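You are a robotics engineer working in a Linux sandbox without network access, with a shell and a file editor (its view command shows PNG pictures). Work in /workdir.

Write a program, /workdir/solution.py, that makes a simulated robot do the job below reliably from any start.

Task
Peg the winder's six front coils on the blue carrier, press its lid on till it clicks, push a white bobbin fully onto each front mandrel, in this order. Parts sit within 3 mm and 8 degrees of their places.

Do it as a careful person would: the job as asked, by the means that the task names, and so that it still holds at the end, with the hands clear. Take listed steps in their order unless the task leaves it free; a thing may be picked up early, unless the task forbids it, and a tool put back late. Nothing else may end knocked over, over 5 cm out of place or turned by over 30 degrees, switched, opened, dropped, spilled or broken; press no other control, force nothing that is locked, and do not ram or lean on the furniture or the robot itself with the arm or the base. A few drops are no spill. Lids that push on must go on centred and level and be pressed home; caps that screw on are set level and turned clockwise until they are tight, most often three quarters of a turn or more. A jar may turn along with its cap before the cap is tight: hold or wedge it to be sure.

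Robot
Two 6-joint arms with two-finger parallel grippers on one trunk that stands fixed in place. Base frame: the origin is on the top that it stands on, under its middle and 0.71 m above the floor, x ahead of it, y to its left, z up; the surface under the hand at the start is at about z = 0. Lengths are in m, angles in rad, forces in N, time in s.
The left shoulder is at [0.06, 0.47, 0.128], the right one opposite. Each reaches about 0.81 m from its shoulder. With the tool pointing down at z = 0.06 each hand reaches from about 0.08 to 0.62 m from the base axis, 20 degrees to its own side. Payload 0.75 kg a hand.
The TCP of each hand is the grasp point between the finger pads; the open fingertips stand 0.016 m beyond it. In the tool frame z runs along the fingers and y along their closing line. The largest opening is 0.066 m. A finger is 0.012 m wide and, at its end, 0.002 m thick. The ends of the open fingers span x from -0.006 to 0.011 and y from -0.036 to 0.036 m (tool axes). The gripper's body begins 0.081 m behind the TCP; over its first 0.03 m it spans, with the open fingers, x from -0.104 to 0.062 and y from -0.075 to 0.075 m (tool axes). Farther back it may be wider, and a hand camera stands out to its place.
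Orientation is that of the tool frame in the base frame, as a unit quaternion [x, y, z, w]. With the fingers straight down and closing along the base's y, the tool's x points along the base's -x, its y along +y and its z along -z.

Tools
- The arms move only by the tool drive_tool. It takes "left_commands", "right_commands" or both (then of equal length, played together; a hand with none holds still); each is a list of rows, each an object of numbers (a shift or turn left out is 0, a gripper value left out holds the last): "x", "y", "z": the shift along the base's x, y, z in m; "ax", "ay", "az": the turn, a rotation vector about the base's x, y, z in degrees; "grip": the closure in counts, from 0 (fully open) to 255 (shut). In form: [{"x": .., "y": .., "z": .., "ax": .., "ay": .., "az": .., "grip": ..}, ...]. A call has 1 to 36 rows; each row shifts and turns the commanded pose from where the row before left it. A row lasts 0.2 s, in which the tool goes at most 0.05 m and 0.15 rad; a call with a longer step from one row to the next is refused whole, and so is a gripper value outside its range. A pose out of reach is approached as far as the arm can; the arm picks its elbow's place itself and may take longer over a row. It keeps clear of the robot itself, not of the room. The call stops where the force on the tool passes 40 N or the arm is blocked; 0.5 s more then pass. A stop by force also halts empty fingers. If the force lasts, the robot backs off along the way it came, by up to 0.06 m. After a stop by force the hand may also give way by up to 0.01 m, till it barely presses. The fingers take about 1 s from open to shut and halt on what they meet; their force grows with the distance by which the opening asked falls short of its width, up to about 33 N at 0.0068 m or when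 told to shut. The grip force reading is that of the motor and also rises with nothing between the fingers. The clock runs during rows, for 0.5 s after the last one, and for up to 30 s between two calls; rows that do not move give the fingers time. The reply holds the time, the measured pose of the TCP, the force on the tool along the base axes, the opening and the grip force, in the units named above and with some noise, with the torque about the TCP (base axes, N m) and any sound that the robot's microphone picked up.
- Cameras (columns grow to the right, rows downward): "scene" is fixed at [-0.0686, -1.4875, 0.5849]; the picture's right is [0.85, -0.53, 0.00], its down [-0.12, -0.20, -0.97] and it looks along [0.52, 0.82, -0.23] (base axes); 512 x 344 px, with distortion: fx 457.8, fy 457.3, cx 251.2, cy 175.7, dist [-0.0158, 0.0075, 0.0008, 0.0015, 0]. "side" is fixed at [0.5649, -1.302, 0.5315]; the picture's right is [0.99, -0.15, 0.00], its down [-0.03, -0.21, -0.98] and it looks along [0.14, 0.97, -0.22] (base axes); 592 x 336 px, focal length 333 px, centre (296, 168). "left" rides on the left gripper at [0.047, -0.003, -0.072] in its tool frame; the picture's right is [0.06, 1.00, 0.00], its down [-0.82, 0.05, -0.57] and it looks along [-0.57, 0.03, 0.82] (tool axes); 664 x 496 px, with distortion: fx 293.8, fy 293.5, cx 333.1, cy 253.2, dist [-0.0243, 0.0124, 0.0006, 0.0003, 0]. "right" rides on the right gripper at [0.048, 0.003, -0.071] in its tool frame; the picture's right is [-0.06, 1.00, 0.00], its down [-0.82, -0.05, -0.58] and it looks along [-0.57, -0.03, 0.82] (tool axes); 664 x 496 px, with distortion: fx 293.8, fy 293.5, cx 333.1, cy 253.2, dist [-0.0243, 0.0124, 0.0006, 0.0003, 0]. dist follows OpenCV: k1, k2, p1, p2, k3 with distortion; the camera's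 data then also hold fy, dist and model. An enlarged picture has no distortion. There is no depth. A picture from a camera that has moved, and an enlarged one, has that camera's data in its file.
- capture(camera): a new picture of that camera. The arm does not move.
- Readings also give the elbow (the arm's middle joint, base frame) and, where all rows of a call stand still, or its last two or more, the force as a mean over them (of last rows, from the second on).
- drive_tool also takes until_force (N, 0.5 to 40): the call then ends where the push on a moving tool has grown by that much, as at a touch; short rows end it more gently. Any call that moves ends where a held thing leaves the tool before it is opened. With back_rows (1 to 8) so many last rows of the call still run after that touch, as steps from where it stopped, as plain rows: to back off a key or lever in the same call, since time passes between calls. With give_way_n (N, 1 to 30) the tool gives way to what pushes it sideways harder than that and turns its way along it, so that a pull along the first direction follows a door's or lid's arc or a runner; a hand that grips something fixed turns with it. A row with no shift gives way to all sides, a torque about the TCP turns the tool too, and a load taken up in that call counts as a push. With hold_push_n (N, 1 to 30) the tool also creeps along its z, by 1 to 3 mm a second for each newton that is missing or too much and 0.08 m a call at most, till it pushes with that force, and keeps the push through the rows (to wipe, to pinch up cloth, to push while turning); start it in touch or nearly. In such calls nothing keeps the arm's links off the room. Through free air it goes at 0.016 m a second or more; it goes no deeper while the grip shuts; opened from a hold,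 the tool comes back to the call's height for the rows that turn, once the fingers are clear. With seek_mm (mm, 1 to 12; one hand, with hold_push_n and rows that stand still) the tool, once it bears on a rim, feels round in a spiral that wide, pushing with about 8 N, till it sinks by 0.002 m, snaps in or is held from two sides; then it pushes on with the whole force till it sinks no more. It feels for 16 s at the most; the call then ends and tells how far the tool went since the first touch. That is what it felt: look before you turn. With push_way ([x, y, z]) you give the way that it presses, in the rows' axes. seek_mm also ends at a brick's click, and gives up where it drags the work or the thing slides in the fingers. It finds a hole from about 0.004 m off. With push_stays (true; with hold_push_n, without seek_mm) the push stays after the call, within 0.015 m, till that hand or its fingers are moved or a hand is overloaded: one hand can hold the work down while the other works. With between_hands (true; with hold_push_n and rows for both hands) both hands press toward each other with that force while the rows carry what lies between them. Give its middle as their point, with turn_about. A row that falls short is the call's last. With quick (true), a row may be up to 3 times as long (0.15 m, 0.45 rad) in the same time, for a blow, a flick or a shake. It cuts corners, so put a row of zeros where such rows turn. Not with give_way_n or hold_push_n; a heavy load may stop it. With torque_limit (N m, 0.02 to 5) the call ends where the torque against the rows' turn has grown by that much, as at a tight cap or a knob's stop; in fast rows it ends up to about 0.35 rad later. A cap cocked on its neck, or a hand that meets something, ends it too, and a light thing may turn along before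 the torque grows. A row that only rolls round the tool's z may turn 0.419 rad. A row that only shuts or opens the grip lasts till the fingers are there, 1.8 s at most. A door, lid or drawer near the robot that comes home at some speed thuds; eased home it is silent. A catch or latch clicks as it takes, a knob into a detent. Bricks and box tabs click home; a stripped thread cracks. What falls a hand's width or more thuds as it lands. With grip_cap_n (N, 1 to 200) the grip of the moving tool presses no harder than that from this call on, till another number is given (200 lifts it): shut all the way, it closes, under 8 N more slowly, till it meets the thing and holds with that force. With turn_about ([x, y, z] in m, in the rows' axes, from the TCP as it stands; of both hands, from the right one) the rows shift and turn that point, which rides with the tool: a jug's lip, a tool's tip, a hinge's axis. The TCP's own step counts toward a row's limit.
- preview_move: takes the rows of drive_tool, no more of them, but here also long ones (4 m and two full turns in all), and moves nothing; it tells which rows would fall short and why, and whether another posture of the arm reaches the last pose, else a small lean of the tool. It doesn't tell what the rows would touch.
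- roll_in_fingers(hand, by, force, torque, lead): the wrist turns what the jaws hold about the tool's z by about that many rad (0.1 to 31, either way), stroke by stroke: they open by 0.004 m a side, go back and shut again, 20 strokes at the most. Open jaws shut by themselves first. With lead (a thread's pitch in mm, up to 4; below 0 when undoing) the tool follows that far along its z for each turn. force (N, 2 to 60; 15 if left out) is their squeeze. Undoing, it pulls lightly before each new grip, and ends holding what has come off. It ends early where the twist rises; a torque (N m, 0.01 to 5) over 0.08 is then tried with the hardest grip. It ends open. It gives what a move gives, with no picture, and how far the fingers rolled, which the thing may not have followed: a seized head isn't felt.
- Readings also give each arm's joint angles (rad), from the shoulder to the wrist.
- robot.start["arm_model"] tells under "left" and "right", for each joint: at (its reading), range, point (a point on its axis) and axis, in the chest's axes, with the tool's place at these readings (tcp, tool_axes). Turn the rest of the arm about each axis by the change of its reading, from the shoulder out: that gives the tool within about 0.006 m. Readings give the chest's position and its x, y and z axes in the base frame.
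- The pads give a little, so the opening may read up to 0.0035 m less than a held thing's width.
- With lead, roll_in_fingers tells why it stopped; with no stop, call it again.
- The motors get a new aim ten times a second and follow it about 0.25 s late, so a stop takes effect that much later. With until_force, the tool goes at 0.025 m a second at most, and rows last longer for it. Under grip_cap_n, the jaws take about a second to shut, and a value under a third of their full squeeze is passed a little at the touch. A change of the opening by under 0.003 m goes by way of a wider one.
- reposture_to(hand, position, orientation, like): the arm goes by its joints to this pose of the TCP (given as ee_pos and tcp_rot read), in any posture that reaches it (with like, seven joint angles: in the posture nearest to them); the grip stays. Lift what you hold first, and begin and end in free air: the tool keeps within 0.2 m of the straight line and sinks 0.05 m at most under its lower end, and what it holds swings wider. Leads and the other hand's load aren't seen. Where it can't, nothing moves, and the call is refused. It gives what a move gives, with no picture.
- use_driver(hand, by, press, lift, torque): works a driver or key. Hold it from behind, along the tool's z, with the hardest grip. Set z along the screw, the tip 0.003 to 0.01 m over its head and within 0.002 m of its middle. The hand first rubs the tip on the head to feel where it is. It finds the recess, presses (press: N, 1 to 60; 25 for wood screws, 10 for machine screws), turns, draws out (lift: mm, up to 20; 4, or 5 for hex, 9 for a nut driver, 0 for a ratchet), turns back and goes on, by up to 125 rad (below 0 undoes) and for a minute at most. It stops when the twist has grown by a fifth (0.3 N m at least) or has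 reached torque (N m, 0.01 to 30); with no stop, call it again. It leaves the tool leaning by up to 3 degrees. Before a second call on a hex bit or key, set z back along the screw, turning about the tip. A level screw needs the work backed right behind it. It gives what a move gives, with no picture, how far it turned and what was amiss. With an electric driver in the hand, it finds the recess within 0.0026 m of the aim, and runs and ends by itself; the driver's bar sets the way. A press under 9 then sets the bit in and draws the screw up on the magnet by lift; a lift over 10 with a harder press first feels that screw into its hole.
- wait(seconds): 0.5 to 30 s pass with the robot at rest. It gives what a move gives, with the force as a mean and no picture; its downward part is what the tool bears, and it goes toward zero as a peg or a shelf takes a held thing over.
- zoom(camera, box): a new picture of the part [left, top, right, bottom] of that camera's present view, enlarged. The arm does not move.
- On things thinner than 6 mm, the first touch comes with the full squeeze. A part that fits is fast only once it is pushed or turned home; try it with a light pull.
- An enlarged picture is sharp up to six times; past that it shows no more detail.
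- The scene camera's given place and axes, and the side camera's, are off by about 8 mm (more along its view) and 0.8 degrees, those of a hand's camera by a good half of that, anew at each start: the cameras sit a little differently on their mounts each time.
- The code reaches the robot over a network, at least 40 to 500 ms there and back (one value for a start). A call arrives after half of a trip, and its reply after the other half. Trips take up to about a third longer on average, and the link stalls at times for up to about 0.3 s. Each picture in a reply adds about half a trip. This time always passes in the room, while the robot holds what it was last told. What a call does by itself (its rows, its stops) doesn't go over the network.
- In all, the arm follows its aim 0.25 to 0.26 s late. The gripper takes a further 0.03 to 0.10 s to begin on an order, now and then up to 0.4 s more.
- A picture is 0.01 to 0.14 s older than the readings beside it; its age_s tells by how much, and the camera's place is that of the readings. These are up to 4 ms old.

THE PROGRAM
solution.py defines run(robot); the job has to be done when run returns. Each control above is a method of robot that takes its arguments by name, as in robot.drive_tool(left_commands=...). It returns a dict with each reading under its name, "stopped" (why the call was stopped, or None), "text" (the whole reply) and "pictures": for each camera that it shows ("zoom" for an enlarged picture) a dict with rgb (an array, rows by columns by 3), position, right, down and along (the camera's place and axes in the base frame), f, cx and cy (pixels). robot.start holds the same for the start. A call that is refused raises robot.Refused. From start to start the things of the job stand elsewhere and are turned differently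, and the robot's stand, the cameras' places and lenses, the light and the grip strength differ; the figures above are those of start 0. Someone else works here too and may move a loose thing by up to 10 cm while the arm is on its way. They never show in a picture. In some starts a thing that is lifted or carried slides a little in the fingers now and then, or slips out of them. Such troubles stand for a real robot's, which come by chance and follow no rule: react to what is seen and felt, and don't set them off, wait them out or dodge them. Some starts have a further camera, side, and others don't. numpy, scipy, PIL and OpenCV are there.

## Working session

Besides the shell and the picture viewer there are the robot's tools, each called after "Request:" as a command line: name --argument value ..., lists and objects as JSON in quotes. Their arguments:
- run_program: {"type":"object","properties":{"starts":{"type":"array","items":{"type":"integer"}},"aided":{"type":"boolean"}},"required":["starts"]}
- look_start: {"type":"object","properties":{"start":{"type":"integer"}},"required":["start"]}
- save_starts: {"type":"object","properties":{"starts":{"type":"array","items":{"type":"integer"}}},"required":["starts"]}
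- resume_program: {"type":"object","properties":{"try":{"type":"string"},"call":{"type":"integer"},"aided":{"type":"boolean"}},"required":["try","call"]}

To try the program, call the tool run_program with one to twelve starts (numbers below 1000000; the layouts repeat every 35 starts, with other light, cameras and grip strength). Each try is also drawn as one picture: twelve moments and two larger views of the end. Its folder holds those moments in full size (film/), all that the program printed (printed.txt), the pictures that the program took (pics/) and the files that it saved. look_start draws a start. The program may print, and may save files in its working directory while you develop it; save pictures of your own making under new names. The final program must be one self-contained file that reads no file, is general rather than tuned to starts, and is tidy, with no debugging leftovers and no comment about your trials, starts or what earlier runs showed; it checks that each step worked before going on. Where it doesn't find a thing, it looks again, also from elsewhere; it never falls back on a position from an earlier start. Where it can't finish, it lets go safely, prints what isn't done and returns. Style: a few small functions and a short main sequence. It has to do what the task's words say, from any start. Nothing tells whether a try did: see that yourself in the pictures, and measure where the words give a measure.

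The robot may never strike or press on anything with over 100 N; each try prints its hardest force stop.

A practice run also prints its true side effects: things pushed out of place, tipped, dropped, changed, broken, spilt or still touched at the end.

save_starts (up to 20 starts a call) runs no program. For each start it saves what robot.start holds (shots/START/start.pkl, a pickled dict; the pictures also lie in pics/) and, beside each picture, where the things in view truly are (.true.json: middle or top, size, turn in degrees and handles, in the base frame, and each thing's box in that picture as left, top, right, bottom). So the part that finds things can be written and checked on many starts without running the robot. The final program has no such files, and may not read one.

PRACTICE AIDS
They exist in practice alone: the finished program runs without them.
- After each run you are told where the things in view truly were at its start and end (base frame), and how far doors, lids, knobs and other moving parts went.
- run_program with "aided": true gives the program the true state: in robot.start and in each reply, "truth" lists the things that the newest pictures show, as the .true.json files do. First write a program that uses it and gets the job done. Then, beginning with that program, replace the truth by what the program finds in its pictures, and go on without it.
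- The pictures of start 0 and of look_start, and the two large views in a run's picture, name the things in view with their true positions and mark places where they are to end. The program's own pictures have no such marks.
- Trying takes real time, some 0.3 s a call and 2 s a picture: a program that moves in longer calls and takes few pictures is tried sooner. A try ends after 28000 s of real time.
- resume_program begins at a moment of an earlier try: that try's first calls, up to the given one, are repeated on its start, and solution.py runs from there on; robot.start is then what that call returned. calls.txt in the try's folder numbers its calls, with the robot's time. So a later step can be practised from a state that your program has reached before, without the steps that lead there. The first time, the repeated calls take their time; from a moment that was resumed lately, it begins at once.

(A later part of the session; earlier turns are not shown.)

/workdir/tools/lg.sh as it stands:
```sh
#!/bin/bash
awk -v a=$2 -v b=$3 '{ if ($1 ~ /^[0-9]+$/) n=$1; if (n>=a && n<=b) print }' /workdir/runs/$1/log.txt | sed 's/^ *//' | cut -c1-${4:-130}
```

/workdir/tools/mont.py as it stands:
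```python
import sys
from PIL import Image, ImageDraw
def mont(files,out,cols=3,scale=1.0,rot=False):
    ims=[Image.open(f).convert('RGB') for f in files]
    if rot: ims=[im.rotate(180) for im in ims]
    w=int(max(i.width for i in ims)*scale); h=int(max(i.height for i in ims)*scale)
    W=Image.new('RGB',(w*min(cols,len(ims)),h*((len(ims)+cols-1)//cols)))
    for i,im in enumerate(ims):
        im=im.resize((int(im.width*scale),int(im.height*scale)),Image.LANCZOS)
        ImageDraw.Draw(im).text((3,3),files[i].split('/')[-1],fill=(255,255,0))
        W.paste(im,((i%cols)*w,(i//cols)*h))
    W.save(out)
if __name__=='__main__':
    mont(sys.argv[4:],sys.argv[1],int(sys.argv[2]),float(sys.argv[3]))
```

```bash
cd /workdir && tools/lg.sh 037_start64 232 275 190
```

```text
233 peg_coil r t 327.6 [230.  -43.3  70.4] F [-0.1  0.7  0.8] w 22.8 32.9  
look v053 coil sh 0.89 [-0.3 -0.1  1.9  0.9 -1.8  0.8] at [228.1 -41.7  67.6]
load [ -1.9   0.  -13.8   0.8  -0.6   0.5]
look v054 carrier sh 0.77 [-7.7  5.2 -2.7 -0.4 -2.1  3.3] at [204.2  12.1  36.4]
> enter r call 235
236 approach r t 330.9 [218.5 -36.3  56.8] F [-0.3  1.3  1.1] w 22.8 32.9  
237 approach r t 332.7 [221.  -35.4  58.7] F [0.2 0.5 1.6] w 22.8 33.0  
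approach 2 calls, miss [-0.3  0.2 -1.2 -0.2 -0.2 -0.1]
238 enter r t 336.3 [220.7 -36.8  37.8] F [-0.1  0.7  0. ] w 22.8 33.1 stopped in row 13 (right hand): the force on the tool changed by as much as was asked; the 
entered [-0.1 -1.3  1.2 -0.1 -0.1  0.1]
239 let_go r t 337.4 [219.1 -40.   37.9] F [-0.7 -3.1  0.2] w 34.6 0.0  
240 let_go r t 339.1 [221.4 -38.   71.5] F [-1.3  0.  -3.5] w 34.6 0.1  
look v055 coil sh 0.80 [ 1.5 -0.4  1.3 -0.1  2.6 -1.2] at [217.6 -34.4  35.7]
> move_coil r call 241
242 face r t 344.5 [ 361.7 -412.5  209.7] F [-0.1  0.8  1. ] w 44.4 0.2  
look v056 coil sh 0.70 [-7.7 -5.8 11.5 -1.1  0.9 -1.4] at [ 440.5 -419.5  205.9]
part on [-7.7 -5.8  7.5 -1.1  0.9 -1.4]
> pull_coil r call 243
> grab r coil call 243
244 grab r t 346.6 [ 375.7 -419.9  209.3] F [-2.9  1.  -0.4] w 34.8 0.1  
245 grab r t 347.4 [ 394.  -420.5  208.8] F [-2.8 -0.1  1.4] w 34.8 0.1  
look v057 coil sh 0.74 [-5.9  1.9 -2.9  1.8  1.1  0.8] at [ 437.7 -417.5  211.8]
247 approach r t 349.9 [ 417.  -415.1  213.6] F [-4.1  0.4  0.6] w 34.8 0.1  
248 approach r t 351.8 [ 417.4 -418.2  217. ] F [-3.2  0.3  1.1] w 34.8 0.1  
249 approach r t 353.6 [ 416.  -416.2  216.2] F [-2.6  0.7  0.3] w 34.8 0.1  
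250 approach r t 355.5 [ 416.1 -417.3  215.8] F [-2.2 -0.3  0.2] w 34.8 0.1  
approach 4 calls, miss [-0.6 -0.6 -0.4  0.  -0.3 -0. ]
251 grab r t 357.6 [ 436.6 -416.3  215.1] F [-3.2 -0.2 -0.5] w 34.8 0.0  
look v058 coil sh 0.58 [-3.2  2.3 -1.1  0.9  1.6 -0.9] at [ 436.4 -414.9  216.1]
253 grab r t 359.1 [ 436.9 -415.4  214.4] F [-5.4  0.6  0.3] w 24.8 32.9  
254 slide r t 360.2 [ 436.1 -415.3  215.1] F [12.1  4.8 -0.1] w 23.2 33.3  
255 slide r t 361.8 [ 435.3 -415.2  215. ] F [22.1  6.   5.6] w 23.1 33.4  
256 slide r t 362.9 [ 434.5 -415.3  215.1] F [26.3  6.8  4.4] w 23.1 32.8  
257 slide r t 364.0 [ 433.9 -415.3  215.3] F [29.4  7.   5.2] w 23.1 33.0  
258 slide r t 365.6 [ 433.1 -414.5  215.2] F [4.  3.2 0.8] w 22.2 32.9  
slide -> 0.0030
259 let_go r t 366.6 [ 432.8 -414.5  214.5] F [ 2.   2.5 -1. ] w 35.2 0.1  
260 let_go r t 368.5 [ 399.4 -418.   215.1] F [ 3.7  0.5 -1. ] w 35.2 0.1  
!! TROUBLE at 260 in pull_coil : a coil did not come off | 
261  r t 369.5 [ 398.9 -418.   214.4] F [ 2.5 -0.4 -1.7] w 44.3 0.1  
262  r t 371.4 [ 359.3 -418.2  217.3] F [ 3.8  0.2 -0.7] w 44.3 0.1  
> move_coil r call 262
263 face r t 372.2 [ 361.8 -413.2  221. ] F [ 1.5  0.6 -2.9] w 44.3 0.1  
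look v059 coil sh 0.88 [12.8  4.  -2.2  2.4  3.2  2.8] at [ 429.9 -411.   203.4]
part on [12.8  4.  -6.2  2.4  3.2  2.8]
> pull_coil r call 264
> grab r coil call 264
265 grab r t 374.2 [ 365.9 -407.5  210.4] F [-0.7 -2.4 -0.4] w 35.2 0.1  
266 grab r t 375.1 [ 383.  -406.6  210.5] F [-2.7 -0.5  0.2] w 35.2 0.1  
look v060 coil sh 0.92 [-2.1  1.  -0.1  0.4  0.4  0.1] at [ 430.  -410.   205.6]
268 approach r t 377.5 [ 408.7 -406.7  211.7] F [-3.  -0.4 -0.3] w 35.2 0.0  
approach 1 calls, miss [ 0.7 -0.2 -0.8  0.1  0.1  0.2]
269 grab r t 379.6 [ 430.2 -405.3  210.9] F [-3.2 -0.9  0. ] w 35.2 0.1  
look v061 coil sh 0.82 [-1.4 -2.9 -1.2  0.   0.6  0.2] at [ 428.9 -410.8  209.9]
271 grab r t 381.4 [ 430.9 -409.   209.8] F [-3.4 -2.2 -0.4] w 22.1 33.0  
272 slide r t 382.4 [ 430.4 -409.2  210.8] F [12.8 -0.2  0.1] w 22.1 32.9  
273 slide r t 384.1 [ 427.7 -409.3  210.5] F [18.9  0.5  5.4] w 22.1 32.7  
274 slide r t 385.1 [ 425.6 -409.3  210.5] F [19.1  2.   3.4] w 22.1 32.7  
275 slide r t 386.2 [ 423.4 -409.1  210.1] F [19.4  1.8  4.2] w 22.1 32.9  
```

```bash
cd /workdir && tools/lg.sh 037_start64 612 675 190
```

```text
613 grab r t 833.7 [137.  -86.6  89. ] F [0.7 0.  1.1] w 34.7 0.0  
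614 grab r t 834.5 [137.7 -83.6  67.4] F [-0.4  0.5  1.8] w 34.7 0.0  
look v136 coil sh 0.95 [-5.   2.  -2.9 -0.1 -1.1  2.7] at [138.9 -80.   25.5]
616 approach r t 836.9 [141.1 -81.6  45.9] F [-0.5 -0.7  1.6] w 34.7 0.0  
617 approach r t 838.8 [143.  -80.4  47.1] F [-0.6  0.8  0.8] w 34.7 0.2  
approach 2 calls, miss [-0.5  0.7 -1.   0.   0.2  0.1]
618 grab r t 840.9 [143.1 -80.1  27.2] F [-0.3  0.4  1.4] w 34.7 0.1  
619 grab r t 842.0 [143.1 -80.1  26.8] F [-0.4  0.4  5.5] w 22.6 32.9  
620 lift r t 843.3 [144.9 -79.6  43.9] F [-0.4  1.3 -2.1] w 22.6 32.8  
621 lift r t 844.7 [145.9 -78.  105.1] F [-0.1  0.3 -2.1] w 22.6 32.9  
look v137 coil sh 0.82 [-0.1  1.2  0.1  0.5 -0.5  0.5] at [141.6 -76.7 103.9]
load [  0.6   0.2 -14.2   0.6  -0.7   0.4]
> mount_bobbin r call 622
623 face r t 850.0 [ 358.1 -410.4  246.8] F [-0.9  1.   1.1] w 22.6 33.0  
look v138 coil sh 0.88 [-0.2 -0.2  0.2 -0.1  0.3 -0.4] at [ 359.4 -411.4  244. ]
load [  0.4  -0.  -14.    0.5  -0.4   0. ]
625 mount_bobbin r t 851.6 [ 404.8 -412.8  241.4] F [-3.3 -1.1  0. ] w 22.6 32.5  
look v139 mandrel sh 0.57 [ 4.8  5.5 14.4  1.7 -2.2  3.1] at [ 450.7 -409.7  210.8]
> enter r call 626
627 approach r t 854.1 [ 413.7 -413.4  217.5] F [-4.3 -0.4  0.6] w 22.6 32.9  
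628 approach r t 855.9 [ 413.7 -412.   218.5] F [-6.1 -1.   1.4] w 22.6 33.2  
approach 2 calls, miss [ 0.1  0.4 -0.3  0.  -0.1 -0.1]
629 enter r t 857.2 [ 413.8 -411.9  218.3] F [-6.4 -0.5 -0.9] w 22.6 32.8 stopped in row 3 (right hand): the force on the tool changed by as much as was asked; the  
630 approach r t 859.0 [ 413.4 -411.1  217.9] F [-5.3 -0.9  0.5] w 22.6 32.6  
631 approach r t 860.9 [ 413.9 -412.6  219. ] F [-13.7  -2.4   1. ] w 22.6 32.7  
approach 2 calls, miss [-0.5 -0.2 -0.1 -0.1 -0.4  0.2]
632 enter r t 862.1 [ 413.9 -412.4  218.9] F [-4.5 -0.1 -0.1] w 22.6 32.9 stopped in row 3 (right hand): the force on the tool changed by as much as was asked; the  
633 approach r t 864.0 [ 413.3 -414.3  220.7] F [-2.9  0.  -0.3] w 22.6 32.2  
634 approach r t 865.9 [ 413.5 -412.1  219.9] F [-5.6 -0.6 -0.4] w 22.6 32.5  
635 approach r t 867.8 [ 413.9 -413.7  221. ] F [-11.6   0.    0.9] w 22.6 32.6  
636 approach r t 869.6 [ 414.  -412.5  219.4] F [-7.4 -0.6  1.1] w 22.6 32.9  
637 approach r t 871.5 [ 413.8 -413.1  219.7] F [-6.3 -0.9 -0.2] w 22.6 32.9  
approach 5 calls, miss [-0.   0.4 -0.2  0.  -0.1 -0.1]
638 enter r t 872.6 [ 413.9 -413.1  219.7] F [-4.1  1.3 -1.4] w 22.6 33.3 stopped in row 2 (right hand): the force on the tool changed by as much as was asked; the  
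639 approach r t 874.5 [ 413.3 -411.6  221.8] F [-3.  -0.4  0.7] w 22.6 32.9  
640 approach r t 876.4 [ 413.8 -411.6  220.2] F [-9.1 -0.6 -0.1] w 22.6 32.5  
641 approach r t 878.3 [ 414.  -411.4  220.5] F [-12.4  -0.9  -0.5] w 22.6 33.4  
642 approach r t 880.2 [ 413.7 -410.9  221. ] F [-11.4  -1.4   0.3] w 22.6 33.4  
643 approach r t 882.0 [ 414.2 -410.7  218.9] F [-7.  -0.7 -0.1] w 22.5 33.0  
644 approach r t 883.9 [ 414.  -412.   219.5] F [-7.3  0.  -0.4] w 22.5 32.7  
approach 6 calls, miss [ 0.2 -0.7 -0.  -0.1  0.2  0.5]
645 enter r t 885.1 [ 414.1 -411.8  219.4] F [-4.9  0.6 -0.6] w 22.6 33.2 stopped in row 3 (right hand): the force on the tool changed by as much as was asked; the  
646 approach r t 887.0 [ 413.9 -412.4  218.8] F [-5.3 -0.4  0.2] w 22.6 32.5  
647 approach r t 888.9 [ 414.1 -414.2  217.9] F [-2.8 -0.4  0.5] w 22.6 32.7  
648 approach r t 890.8 [ 414.  -413.7  218.9] F [-5.2 -0.3  0.3] w 22.5 32.9  
649 approach r t 892.6 [ 413.8 -412.8  217.2] F [-3.5  0.   0.2] w 22.5 33.1  
650 approach r t 894.5 [ 413.9 -413.3  217.3] F [-3.4 -0.8  0.6] w 22.5 32.2  
approach 5 calls, miss [ 0.2  0.2 -0.   0.   0.  -0.3]
651 enter r t 895.6 [ 414.2 -413.2  217.4] F [-8.4 -2.   0.7] w 22.6 33.0 stopped in row 3 (right hand): the force on the tool changed by as much as was asked; the  
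652 approach r t 897.5 [ 414.  -409.4  217.1] F [-2.9 -0.1 -0.7] w 22.5 32.7  
653 approach r t 899.5 [ 414.  -411.5  216.5] F [-2.2 -0.2  1.3] w 22.5 32.8  
654 approach r t 901.3 [ 413.3 -410.5  218. ] F [-3.8 -0.2  1.1] w 22.5 32.8  
655 approach r t 903.3 [ 414.1 -411.6  218.9] F [-4.3  0.3  0.6] w 22.5 33.3  
656 approach r t 905.2 [ 413.6 -411.6  216.6] F [-2.4  0.3  0.3] w 22.5 32.1  
657 approach r t 907.0 [ 413.6 -411.4  218.2] F [-3.  -0.3 -0.4] w 22.5 32.9  
approach 6 calls, miss [-0.7 -0.2 -0.4  0.3 -0.1  0.1]
658 enter r t 908.2 [ 414.1 -411.2  218.2] F [-3.4 -0.4 -0.4] w 22.5 32.8 stopped in row 3 (right hand): the force on the tool changed by as much as was asked; the  
659 approach r t 910.1 [ 414.1 -416.2  220.8] F [-5.8 -0.8  0.1] w 22.5 33.2  
660 approach r t 911.9 [ 414.2 -415.4  220. ] F [-7.6 -1.6  0.7] w 22.5 33.0  
approach 2 calls, miss [-0.3  0.2  0.2  0.1 -0.1 -0. ]
661 enter r t 913.2 [ 414.3 -415.3  219.9] F [-6.2  0.   0.6] w 22.5 32.5 stopped in row 3 (right hand): the force on the tool changed by as much as was asked; the  
662 approach r t 915.0 [ 414.1 -407.6  218. ] F [-2.8  0.2  0.1] w 22.5 32.8  
663 approach r t 916.9 [ 413.8 -409.1  220.2] F [-4.7  0.   0.2] w 22.5 32.8  
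approach 2 calls, miss [-0.6 -0.1 -0.3  0.3 -0.1 -0. ]
664 enter r t 918.1 [ 414.  -409.1  220.2] F [-3.7  0.  -0.7] w 22.5 33.2 stopped in row 2 (right hand): the force on the tool changed by as much as was asked; the  
665 approach r t 920.0 [ 414.2 -415.2  218.6] F [-3.8 -0.5  0.4] w 22.5 32.8  
666 approach r t 921.8 [ 413.6 -415.9  218.3] F [-2.1  0.2  0.2] w 22.5 32.8  
667 approach r t 923.7 [ 414.1 -414.8  217.1] F [-2.3  0.3 -0.1] w 22.5 33.1  
668 approach r t 925.6 [ 413.5 -416.3  219.5] F [-3.1 -0.6 -0.3] w 22.5 32.7  
669 approach r t 927.7 [ 414.6 -414.6  216.5] F [-3.1 -0.8  0.1] w 22.5 32.9  
670 approach r t 929.5 [ 413.3 -415.4  217.9] F [-2.8  0.1  0.5] w 22.5 32.9  
approach 6 calls, miss [-0.4  0.3 -0.6  0.2 -0.1  0.1]
671 enter r t 930.8 [ 414.6 -415.3  217.5] F [-5.6 -1.2  0.2] w 22.5 32.8 stopped in row 3 (right hand): the force on the tool changed by as much as was asked; the  
672 approach r t 932.6 [ 413.  -407.2  216.3] F [-2.1  0.8  0. ] w 22.5 32.4  
673 approach r t 934.5 [ 414.1 -409.1  217.4] F [-3.2 -0.6  0.9] w 22.5 33.3  
approach 2 calls, miss [ 0.  -0.1  0.1  0.3 -0.1  0.1]
674 enter r t 935.7 [ 414.4 -409.1  217.6] F [-3.3 -0.7 -0.3] w 22.5 32.9 stopped in row 2 (right hand): the force on the tool changed by as much as was asked; the  
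675 approach r t 937.6 [ 413.5 -413.5  223.1] F [-2.8  0.3  0.7] w 22.5 33.5  
```

```bash
cd /workdir && ls runs/037_start64 | head -5; python tools/mont.py /tmp/m.jpg 4 0.55 runs/037_start64/v056.jpg runs/037_start64/v057.jpg runs/037_start64/v058.jpg runs/037_start64/v059.jpg runs/037_start64/v060.jpg runs/037_start64/v061.jpg runs/037_start64/v139.jpg runs/037_start64/v140.jpg; tools/lg.sh 037_start64 1 22 190; tools/lg.sh 037_start64 676 745 150 | grep -v approach
```

```text
calls.txt
film
film.png
log.pkl
log.txt
1 face l t 5.1 [296.2 100.3 234.4] F [-0.3 -0.3  0.6] w 44.9 0.1  
find_fingers -> 1.0000
look v001 coil sh 0.94 [12.9 39.7 27.5 -2.   3.1 -2. ] at [442.5 139.7 214.1]
4 find_stations l t 7.7 [354.6 135.9 248.5] F [ 1.2 -3.7 -0.4] w 44.9 0.1  
look v002 coil sh 0.86 [ 1.2 -0.2 -1.3 -0.9  0.4 -0.6] at [443.  135.4 221.4]
look v003 coil sh 0.30 [12.2 19.  22.8  0.3 -0.3  5.9] at [466.  253.5 209.8]
7 rest l t 12.8 [236.2 370.1 329.1] F [-1.8 -0.4 -2.2] w 44.9 0.2  
> find_stations r call 7
8 face r t 16.7 [ 291.6 -371.5  237.7] F [-0.8  0.4  1.6] w 45.0 0.0  
find_fingers -> 1.0000
look v004 coil sh 0.90 [ 40.  -38.4  12.8   2.1   1.8   1.5] at [ 427.8 -408.4  187. ]
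11 find_stations r t 19.3 [ 341.7 -405.4  215.2] F [-0.7  1.2  2. ] w 45.0 0.1  
look v005 coil sh 0.77 [-11.6  -5.2   6.2   0.2  -3.2   1.3] at [ 436.7 -410.4  203.3]
13 find_stations r t 20.7 [ 345.7 -410.1  221.5] F [-0.9  1.1  1.9] w 45.0 0.0  
look v006 coil sh 0.76 [-0.5 -2.1 -2.6 -0.9 -1.   0.1] at [ 433.4 -412.5  199.5]
look v007 coil sh 0.11 [ -1.8  23.8 -16.2   5.4   0.6   4.8] at [ 416.8 -489.8  200. ]
> park_lid r call 15
> take r lid call 15
> find r lid call 15
16 hover r t 25.4 [254.8 -94.  168.6] F [-2.6 -3.5 -0.4] w 45.0 0.0  
sightings [(210, -61)]
look v008 lid sh 0.94 [ 2.1 -2.6 -3.9 -1.   0.5  2. ] at [207.9 -63.6  50.9]
tray 0.318
> pick_up r lid call 18
lean 0
> grab r lid call 19
20 grab r t 27.6 [213.1 -67.5 115.2] F [ 1.1 -1.1  1.3] w 53.1 0.0  
21 grab r t 28.4 [212.2 -65.8  96.6] F [ 0.8 -0.2  0.9] w 53.1 0.1  
look v009 lid sh 0.99 [-4.3 -6.4  2.8 -3.2  4.7  1.7] at [212.8 -72.   47.2]
677 enter r t 940.6 [ 414.5 -413.3  222.1] F [-7.5 -0.8  0.4] w 22.5 33.0 stopped in row 3 (right hand): the force on the tool changed by as much as w
680 enter r t 945.6 [ 414.3 -410.9  221.6] F [-2.9 -0.3 -0.2] w 22.5 33.7 stopped in row 3 (right hand): the force on the tool changed by as much as w
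687 enter r t 958.9 [ 418.7 -412.4  214.9] F [-3.5 -0.3  0.8] w 22.5 32.8 stopped in row 4 (right hand): the force on the tool changed by as much as w
entered [  3.6   0.1 -15.7  -0.4  -0.4  -0. ]
688 slide r t 960.0 [ 419.1 -412.6  214.9] F [-11.9  -2.    1.7] w 22.5 33.4  
689 slide r t 961.6 [ 420.8 -412.5  214.9] F [-22.6  -3.3  -0.5] w 22.5 33.6  
690 slide r t 962.9 [ 422.9 -412.4  214.8] F [-24.5  -3.4   2.1] w 22.5 33.3  
691 slide r t 963.9 [ 423.8 -412.6  215. ] F [-26.2  -3.    1.2] w 22.5 32.9  
692 slide r t 965.0 [ 425.9 -412.   215. ] F [-24.   -4.    2.5] w 22.1 32.2  
693 slide r t 966.0 [ 427.5 -411.8  215.2] F [-26.5  -3.7   1.1] w 22.2 33.0  
694 slide r t 967.1 [ 429.5 -411.8  215.3] F [-28.   -3.5   2.3] w 22.1 33.2  
695 slide r t 968.1 [ 430.5 -411.9  215.2] F [-29.6  -3.8   2.3] w 22.1 33.4  
696 slide r t 969.2 [ 432.  -412.4  215.1] F [-32.   -4.5   2.4] w 22.1 32.9  
697 slide r t 970.8 [ 433.  -412.3  215.6] F [-3.  -0.3  0.4] w 22.1 32.7  
slide -> 0.0133
698 let_go r t 971.9 [ 432.9 -410.5  214.4] F [ 0.3 -0.2 -1.2] w 35.1 0.0  
699 let_go r t 973.7 [ 397.4 -413.4  216. ] F [ 3.5  0.7 -1.5] w 35.1 0.1  
700 face r t 974.8 [ 360.6 -410.5  221.3] F [ 3.3  0.3 -0.3] w 44.9 0.1  
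look v140 coil sh 0.83 [11.2  1.9 -2.1  3.1  1.9  2.7] at [ 430.  -411.5  203.1]
part on [11.2  1.9 -6.1  3.1  1.9  2.7]
> press_bobbin r call 701
702 press_bobbin r t 976.5 [ 359.4 -410.   222. ] F [1.2 0.3 1.2] w 11.9 0.1  
705 press_bobbin r t 981.9 [ 413.1 -409.   207.4] F [-1.8 -0.3 -0.1] w 11.9 0.1  
706 slide r t 983.0 [ 415.5 -409.1  207.9] F [-5.6 -0.2  0.4] w 11.9 0.0  
707 slide r t 984.6 [ 417.2 -409.2  207.6] F [-12.4  -1.3  -1. ] w 11.9 0.0  
708 slide r t 985.7 [ 418.  -409.6  207.9] F [-24.8  -2.3   1. ] w 11.9 0.1  
709 slide r t 986.7 [ 418.1 -409.6  207.8] F [-33.5  -4.   -0.1] w 11.9 0.0  
710 slide r t 988.4 [ 418.  -409.5  207.9] F [-18.1  -1.3   2.4] w 11.9 0.0  
slide -> 0.0050
711 press_bobbin r t 990.0 [ 389.  -409.7  209.1] F [ 3.1  1.7 -1. ] w 11.9 0.1  
712 face r t 991.1 [ 359.8 -410.8  219.8] F [ 2.6  2.  -0.6] w 44.8 0.1  
look v141 coil sh 0.81 [11.6  2.   0.5  3.   3.   2.9] at [ 432.6 -411.4  202.7]
part on [11.6  2.  -3.5  3.   3.   2.9]
> press_bobbin r call 713
714 press_bobbin r t 992.9 [ 358.9 -410.6  218.4] F [ 2.6  0.8 -0.6] w 11.8 0.0  
717 press_bobbin r t 998.2 [ 417.5 -409.5  206.2] F [-4.5  0.   0.1] w 11.8 0.1  
718 slide r t 999.3 [ 417.7 -409.4  206.1] F [-13.5  -0.8   0.8] w 11.8 0.1  
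719 slide r t 1001.0 [ 418.  -409.5  205.9] F [-35.9  -4.3   0.4] w 11.8 0.1  
720 slide r t 1002.6 [ 417.6 -409.5  206.1] F [-8.1 -0.9 -0.6] w 11.7 0.0  
slide -> 0.0005
721 press_bobbin r t 1004.2 [ 387.4 -410.9  207.3] F [ 3.1  0.5 -0.4] w 11.8 0.0  
722 face r t 1005.1 [ 361.3 -411.3  218.6] F [ 2.7 -0.2 -0.7] w 44.9 0.1  
look v142 coil sh 0.91 [11.1  1.9 -0.7  2.2  3.8  2.7] at [ 431.5 -411.5  203.2]
part on [11.1  1.9 -4.7  2.2  3.8  2.7]
> press_bobbin r call 723
724 press_bobbin r t 1006.9 [ 360.1 -410.8  218.4] F [ 1.9  1.2 -1. ] w 12.1 0.0  
727 press_bobbin r t 1012.3 [ 415.5 -409.4  208.3] F [-2.9 -0.2  0.2] w 12.1 0.1  
728 slide r t 1013.3 [ 417.3 -409.2  207.8] F [-5.3 -0.6  0.3] w 12.2 0.2  
729 slide r t 1015.0 [ 417.7 -409.2  207.6] F [-28.2  -4.   -0.4] w 12.2 0.3  
730 slide r t 1016.6 [ 417.6 -409.2  207.8] F [-17.   -1.9   0.6] w 12.2 0.1  
slide -> 0.0022
731 press_bobbin r t 1018.3 [ 389.3 -410.5  208. ] F [ 3.1 -0.2 -0.8] w 12.1 0.0  
732 face r t 1019.3 [ 360.1 -411.6  220.4] F [ 2.3  0.1 -0.1] w 45.2 0.1  
look v143 coil sh 0.85 [11.3  2.  -0.2  2.   3.9  2.8] at [ 431.9 -411.4  203. ]
part on [11.3  2.  -4.2  2.   3.9  2.8]
> press_bobbin r call 733
734 press_bobbin r t 1021.5 [ 359.1 -411.9  220.8] F [ 3.3  1.1 -1. ] w 12.2 0.0  
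738 press_bobbin r t 1028.8 [ 416.6 -410.5  207.1] F [-2.6 -0.2  1.1] w 12.2 0.0  
739 slide r t 1029.8 [ 417.3 -410.3  207.3] F [-8.  -1.6  1.9] w 12.3 0.9  
740 slide r t 1031.5 [ 417.7 -410.3  207.1] F [-34.   -1.9   1.8] w 12.2 0.1  
741 slide r t 1033.1 [ 417.5 -410.2  207.3] F [-13.9  -1.3   0.5] w 12.2 1.0  
slide -> 0.0011
742 press_bobbin r t 1034.8 [ 387.9 -410.6  208.5] F [ 3.2  0.9 -0.1] w 12.1 0.1  
!! TROUBLE at 742 in fit_bobbin : a bobbin did not go fully onto its mandrel | 
743  r t 1036.0 [ 386.9 -410.8  208.3] F [ 2.7  0.3 -1.3] w 35.3 0.2  
744  r t 1037.9 [ 347.3 -408.5  213.7] F [2.6 0.7 0.3] w 35.3 0.0  
> fit_bobbin r call 744
745 face r t 1039.3 [ 360.3 -410.1  218.8] F [-0.6  1.6  1.3] w 45.0 0.0  
look v144 coil sh 0.88 [11.3  1.6  1.   2.3  2.7  2.8] at [ 433.1 -411.8  203. ]
part on [11.3  1.6 -3.   2.3  2.7  2.8]
> press_bobbin r call 746
```

View /tmp/m.jpg

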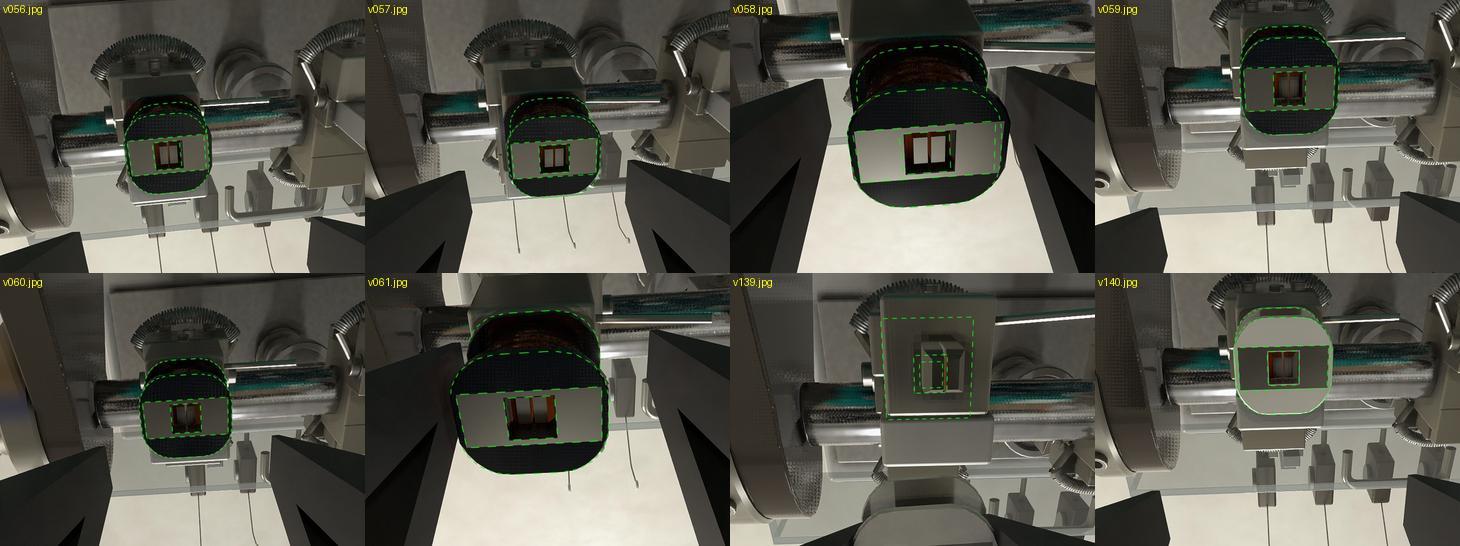

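```bash
cd /workdir && cat tools/dbg.py && sed -n 60,225p src/geo.py
```

```text
"""dev only: hooks that log looks and steps"""
from rec import *
import hand as H, job as J, functools
from job import *
S={'k':0,'R':None,'depth':0}
def say(*a): print('  '*S['depth']+' '.join(str(x) for x in a))
_loc=H.Hand.locate
def locate(self,view,shape,guess,radius,spins):
    T,sh=_loc(self,view,shape,guess,radius,spins); S['k']+=1
    name=[k.name for k in (COIL,*CARRIERS,LID,MANDREL) if k.shape is shape]; name=name[0] if name else 'x'
    keep('v%03d'%S['k'],draw(view,shape,inv(self.camera)@T))
    S['R'].log[-1].update(view=S['k'],kind_=name,camera=self.camera,found=T,guess=guess,share=sh,eye=self.eye,width=self.width,load=self.load if self.holds else None,hand=self.name)
    say('look v%03d'%S['k'],name,'sh %.2f'%sh,mmdeg(gap(guess,T)),'at',T[:3,3]*1e3)
    return T,sh
H.Hand.locate=locate
def wrap(mod,name):
    f=getattr(mod,name)
    @functools.wraps(f)
    def g(*a,**k):
        R=S['R']; old=R.tag; R.tag=name; n=R.n
        if name not in QUIET: say('>',name,a[0].name[0] if a and hasattr(a[0],'name') else '',*[x.name for x in a[1:] if isinstance(x,Kind)],'call',n)
        S['depth']+=1
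        try:
            r=f(*a,**k)
            if name in('slide','find_fingers'): say(name,'-> %.4f'%r)
            if name=='enter': say('entered',mmdeg(gap(a[1],a[0].held)))
            if name=='approach': say('approach',R.n-n,'calls, miss',mmdeg(gap(a[1],a[0].pose)))
            if name=='sightings': say('sightings',[tuple(int(v*1e3) for v in T[:2,3]) for T in r])
            if name=='tray_edge': say('tray %.3f'%r)
            if name=='lean_for': say('lean',int(round(-turn_of(r[:3,:3])[1]/DEG)))
            if name=='part_on' and r is not None: say('part on',mmdeg(gap(a[1].pose,r)))
            if name=='regard_load': say('load',mmdeg(gap(np.eye(4),a[0].load)))
            return r
        except Trouble as e:
            if not hasattr(e,'told'): e.told=1; say('!! TROUBLE at',R.n,'in',name,':',e,'|',(a[0].stopped or '')[20:70])
            raise
        finally: S['depth']-=1; R.tag=old
    setattr(mod,name,g); globals()[name]=g
QUIET={'tray_edge','part_on','find_carrier','reach_carrier','pick_out','approach','sightings','lean_for','regard_load','find_fingers','hover','face','slide','touch_down','lift','let_go','rest'}
import inspect
for n,f in list(vars(J).items()):
    if inspect.isfunction(f) and f.__module__=='job' and list(inspect.signature(f).parameters)[:1] in (['hand'],['job'],['self']) and n not in('handy','top_view'): wrap(J,n)
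wrap(J,'attempt') if 0 else None
for n in('approach','slide','find_fingers','enter'): wrap(H.Hand,n)
def dev(main):
    def run(robot):
        R=S['R']=Rec(robot); out=sys.stdout; sys.stdout=open('log.txt','w',buffering=1)
        try: main(R)
        except Exception: traceback.print_exc(file=sys.stdout)
        finally: sys.stdout=out
        R.save()
    return run
def gap(A, B):
    """Shift and turn from A to B, in A's axes."""
    D = inv(A) @ B
    return np.r_[D[:3, 3], turn_of(D[:3, :3])]


# ---------------------------------------------------------------- wire models of the things (mm)

def rect(half_x, half_y, z, x=0.0, y=0.0):
    return np.array([(x + i * half_x, y + j * half_y, z) for i, j in ((1, 1), (-1, 1), (-1, -1), (1, -1))], float)


def rounded(half_x, half_y, radius, z):
    corners = rect(half_x - radius, half_y - radius, z)
    return np.array([c + radius * np.array([np.cos(a), np.sin(a), 0]) for k, c in enumerate(corners)
                     for a in np.pi / 2 * (k + np.linspace(0, 1, 5))])


class Shape:
    """Short straight edge pieces, and convex solids that may hide them."""

    def __init__(self, piece):
        self.piece, self.ends, self.solids = piece, np.zeros((0, 2, 3)), []

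    def lines(self, starts, stops):
        for a, b in zip(np.asarray(starts, float), np.asarray(stops, float)):
            marks = np.linspace(a, b, int(np.linalg.norm(b - a) / self.piece) + 2) * MM
            self.ends = np.concatenate([self.ends, np.stack([marks[:-1], marks[1:]], 1)])
        return self

    def ring(self, points):
        return self.lines(points, np.roll(points, -1, 0))

    def solid(self, *rings):
        self.solids.append(np.unique(ConvexHull(np.vstack(rings) * MM).equations.round(8), axis=0))
        return self

    def block(self, low, high):
        return self.ring(low).ring(high).lines(low, high).solid(low, high)

    def add(self, other, at):
        at = np.array(at) * MM
        self.ends = np.concatenate([self.ends, other.ends + at])
        self.solids += [np.c_[planes[:, :3], planes[:, 3] - planes[:, :3] @ at] for planes in other.solids]
        return self

    def hides(self, eye, points, grow=-0.05 * MM):
        """Which of the points can't be seen from the eye (both in the shape's axes)."""
        hidden = np.zeros(len(points), bool)
        for planes in self.solids:
            slope = (points - eye) @ planes[:, :3].T
            with np.errstate(divide="ignore", invalid="ignore"):
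                t = (grow - planes[:, 3] - planes[:, :3] @ eye) / slope
            enter = np.where(slope < 0, t, 0).max(1)
            hidden |= enter < np.where(slope >= 0, t, 1).min(1).clip(max=1)
        return hidden


# ---------------------------------------------------------------- pictures and model fitting

class View:
    """A picture without distortion. Poses given to it are in the camera's axes."""

    def __init__(self, picture):
        self.f, self.centre = picture["f"], np.array([picture["cx"], picture["cy"]])
        self.rgb = np.ascontiguousarray(picture["rgb"])
        self.size = np.array(self.rgb.shape[1::-1])
        if "dist" in picture:
            lens = np.array([[self.f, 0, self.centre[0]], [0, self.f, self.centre[1]], [0, 0, 1]])
            given = lens * [[1, 1, 1], [1, picture["fy"] / self.f, 1], [1, 1, 1]]
            maps = cv2.initUndistortRectifyMap(given, np.array(picture["dist"], float), None, lens,
                                               tuple(self.size), cv2.CV_32FC1)
            self.rgb = cv2.remap(self.rgb, *maps, cv2.INTER_CUBIC, borderMode=cv2.BORDER_REPLICATE)
        self.tone = np.sqrt(self.rgb.astype(np.float32) + 8)
        self.blockers = []

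    def pixels(self, points):
        return points[..., :2] / np.maximum(points[..., 2:], 1e-3) * self.f + self.centre

    def rays(self, pixels):
        flat = (np.asarray(pixels, float) - self.centre) / self.f
        return np.concatenate([flat, np.ones(flat.shape[:-1] + (1,))], -1)

    def visible(self, shape, T):
        """The shape's edge pieces that show when it lies at T."""
        middle = shape.ends.mean(1)
        seen = apply(T, middle)
        ends = self.pixels(apply(T, shape.ends))
        keep = (seen[:, 2] > 0.01) & ((ends > 5) & (ends < self.size - 6)).all((1, 2))
        keep &= np.linalg.norm(ends[:, 1] - ends[:, 0], axis=1) > 1
        keep &= ~shape.hides(inv(T)[:3, 3], middle)
        for other, place in self.blockers:
            keep &= ~other.hides(inv(place)[:3, 3], apply(inv(place), seen), grow=1.2 * MM)
        return shape.ends[keep]

    def edges(self, ends, reach):
        """For each piece (pixels): its normal, and how far along it the best edge lies, and how clear it is."""
        middle, half = ends.mean(1), (ends[:, 1] - ends[:, 0]) / 2
        normal = unit(half[:, ::-1] * [1, -1])
        steps = np.arange(-int(reach) - 4, int(reach) + 4.1, 0.5)
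        grid = (middle[:, None, None] + normal[:, None, None] * steps[:, None, None]
                + half[:, None, None] * np.linspace(-0.8, 0.8, 7)[:, None]).astype(np.float32)
        strip = cv2.remap(self.tone, grid.reshape(len(ends), -1, 2), None, cv2.INTER_LINEAR,
                          borderMode=cv2.BORDER_REPLICATE).reshape(len(ends), len(steps), 7, 3).mean(2)
        slope = 2 * np.linalg.norm(gaussian_filter1d(strip, 1.8, axis=1, order=1), axis=2)
        left, mid, right = slope[:, :-2], slope[:, 1:-1], slope[:, 2:]
        place = steps[1:-1] + 0.25 * (left - right) / np.minimum(left - 2 * mid + right, -1e-6)
        clear = np.where((mid > left) & (mid >= right), mid ** 2 / (mid ** 2 + 0.25 ** 2), 0)
        pick = np.arange(len(ends)), (clear * np.sqrt(mid) / (1 + (2 * steps[1:-1] / reach) ** 4)).argmax(1)
        return normal, np.where(clear[pick] > 0, place[pick], 0), clear[pick]

    def fit(self, shape, T, doubt, prior=None, reaches=(8, 6, 4, 3, 2, 2)):
        """Pull the shape onto the picture's edges. doubt: spread of shift and turn about the prior.

        Returns the pose and the share of the visible edges that were found."""
        prior = T if prior is None else prior
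        share = 0.0
        for reach in reaches:
            ends = self.visible(shape, T)
            if len(ends) < 8:
                return T, 0.0
            points = ends.mean(1)
            normal, offset, clear = self.edges(self.pixels(apply(T, ends)), reach)
            target = self.pixels(apply(T, points)) + normal * offset[:, None]
            for _ in range(4):
                seen = apply(T, points)
                miss = ((target - self.pixels(seen)) * normal).sum(1)
                pull = np.c_[normal, -(normal * seen[:, :2]).sum(1) / seen[:, 2]] * self.f / seen[:, 2:] @ T[:3, :3]
                rows = np.c_[pull, np.cross(points, pull)]
                weight = clear / (1 + (3 * miss / reach) ** 2) / (0.5 + reach / 4) ** 2
                step = np.linalg.solve((rows.T * weight) @ rows + np.diag(doubt ** -2.0),
                                       rows.T @ (weight * miss) + gap(T, prior) / doubt ** 2)
                T = T @ pose(step[:3], turn(step[3:]))
            share = np.mean((clear > 0.4) & (np.abs(miss) < 1.3))
        return T, share

    def edge_maps(self, shrink):
        """How clear an edge runs through each pixel, for eight directions of its normal."""
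        small = cv2.GaussianBlur(cv2.resize(self.tone, None, fx=1 / shrink, fy=1 / shrink,
                                            interpolation=cv2.INTER_AREA), (0, 0), 0.7)
        gx, gy = (cv2.Sobel(small, cv2.CV_32F, i, 1 - i, scale=1 / 8) for i in (1, 0))
        across = [np.linalg.norm(gx * np.cos(a) + gy * np.sin(a), axis=2) for a in np.arange(8) * np.pi / 8]
        maps = []
        for k in range(8):
            strength = np.maximum(across[k] - 1.5 * across[k - 4], 0)
            strength = (strength / (strength + 0.25)).astype(np.float32)
            maps.append(cv2.GaussianBlur(strength, (0, 0), 0.6) - cv2.GaussianBlur(strength, (0, 0), 4))
        return maps

    def search(self, shape, guesses, radius, shrink=2, keep=4):
        """Slide each guess over the picture, by up to radius (m). Returns the best poses, best first."""
        far = int(radius * self.f / guesses[0][2, 3] / shrink) + 1
        maps = [np.pad(m, far + 1) for m in self.edge_maps(shrink)]
        found = []
        for T in guesses:
            ends = self.pixels(apply(T, self.visible(shape, T)))
            if len(ends) < 8:
                continue
            run = ends[:, 1] - ends[:, 0]
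            ways = np.rint(np.arctan2(-run[:, 0], run[:, 1]) * 8 / np.pi).astype(int) % 8
            spots = np.rint((ends.mean(1) + 0.5) / shrink - 0.5).astype(int) + 1
            score = sum(maps[k][v:v + 2 * far + 1, u:u + 2 * far + 1] for k, (u, v) in zip(ways, spots)) / len(ends)
            v, u = np.unravel_index(score.argmax(), score.shape)
            slide = np.array([u - far, v - far, 0]) * shrink * T[2, 3] / self.f
            found.append((score.max(), pose(slide) @ T))
        return [T for _, T in sorted(found, key=lambda item: -item[0])[:keep]]
```

```bash
cd /workdir && cat tools/rec.py; cat tools/shares.py; ls tools
```

```text
"""dev only: logging proxy round the robot"""
import sys,pickle,re,numpy as np,cv2,os,traceback
sys.path[:0]=['/workdir/src','/workdir/tools']
np.set_printoptions(precision=1,suppress=True,linewidth=190)
from geo import *
SKIP=('stops so far','stopped in','left_','right_','time_s','chest','left joints','right joints')
class Rec:
    def __init__(s,robot,verbose=True):
        s.r=robot; s.start=robot.start; s.Refused=robot.Refused; s.log=[]; s.n=0; s.verbose=verbose; s.truth={}; s.tag=''
        s.last=robot.start
    def __getattr__(s,name):
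        f=getattr(s.r,name)
        def call(**kw):
            rep=f(**kw); s.n+=1
            e=dict(n=s.n,name=name,kw=kw,tag=s.tag,r={k:v for k,v in rep.items() if k!='pictures'})
            if name in('capture','zoom'):
                e.update(kind='pic',pic=list(rep['pictures'].values())[0],r={k:v for k,v in s.last.items() if k!='pictures'},truth=rep.get('truth'))
            else:
                e['kind']='move'
                if 'time_s' in rep: s.last=rep
                if s.verbose and 'time_s' in rep:
                    h='left' if 'left_commands' in kw or kw.get('hand')=='left' else 'right'
                    extra=[l for l in rep['text'].split('\n') if not l.startswith(SKIP)]
                    print(s.n,s.tag,h[0],'t',rep['time_s'],np.array(rep[h+'_ee_pos'])*1e3,'F',np.array(rep[h+'_wrist_force']),'w %.1f'%(rep[h+'_width']*1e3),rep[h+'_grip_force'],(rep['stopped'] or '')[:90],extra or '')
            s.log.append(e); return rep
        return call
    def save(s): pickle.dump(dict(start=s.start,log=s.log),open('log.pkl','wb'))
def draw(v,shape,T,im=None,col=(0,255,0)):
    im=v.rgb.copy() if im is None else im
    for a,b in v.pixels(apply(T,v.visible(shape,T))):
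        m=(a+b)/2; h=(b-a)*.25
        cv2.line(im,tuple(np.rint((m-h)*16).astype(int)),tuple(np.rint((m+h)*16).astype(int)),col,1,cv2.LINE_AA,4)
    return im
def keep(name,im): cv2.imwrite(name+'.jpg',im[:,:,::-1],[cv2.IMWRITE_JPEG_QUALITY,92])
def mmdeg(g): return g*np.r_[[1e3]*3,[1/DEG]*3]
def tool(tilt,yaw=0,roll=0): return turn(EZ*yaw*DEG)@turn(EY*(180-tilt)*DEG)@turn(EZ*roll*DEG)
def truth(robot,name): return [t for t in (robot.start['truth']['things'] if isinstance(robot.start['truth'],dict) else robot.start['truth']) if t['name']==name]
def guarded(main):
    def run(robot):
        R=Rec(robot)
        try: main(R)
        except Exception: traceback.print_exc(file=sys.stdout)
        R.save()
    return run
"""shares of looks by kind and step: tools/shares.py RUNNO..."""
import glob,re,sys,numpy as np
from collections import defaultdict
by=defaultdict(list)
for r in sys.argv[1:]:
  for f in sorted(glob.glob(f'/workdir/runs/{r}_*/log.txt')):
    if '@@' in open(f).read() and r!='033': continue
    L=open(f).read().split('\n'); tag=''
    for i,l in enumerate(L):
        if '@@' in l: break
        m=re.match(r'\d+ (\w*) [lr] t',l)
        if m: tag=m[1]; w=float(re.search(r' w ([\d.]+)',l)[1])
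        m=re.search(r'look v(\d+) (\w+) sh ([\d.]+) \[([^\]]*)\]',l)
        if m and not L[i+1].strip().startswith(('load','look')):
            by[m[2],tag].append((float(m[3]),f.split('/')[3],m[1],np.array(m[4].split(),float)))
for k,v in sorted(by.items()):
    a=np.array([x[0] for x in v]); print(k,len(v),np.percentile(a,[0,1,5,50]).round(2),' '.join('%s:%s'%(x[1][2:].replace('_start','/'),x[2]) for x in sorted(v,key=lambda x:x[0])[:4]))
for x in sorted(by['lid','grab'],key=lambda x:x[0])[:12]: print(*x)
__pycache__
ba.py
build.py
dbg.py
dev.py
drop.py
ed.py
ent.py
exp.py
forces.py
kin.py
leans.py
lg.sh
lids.py
lm.py
mont.py
mounts.py
pegs.py
pick.py
plot.py
rec.py
shares.py
shift.py
someone.py
tr.sh
```

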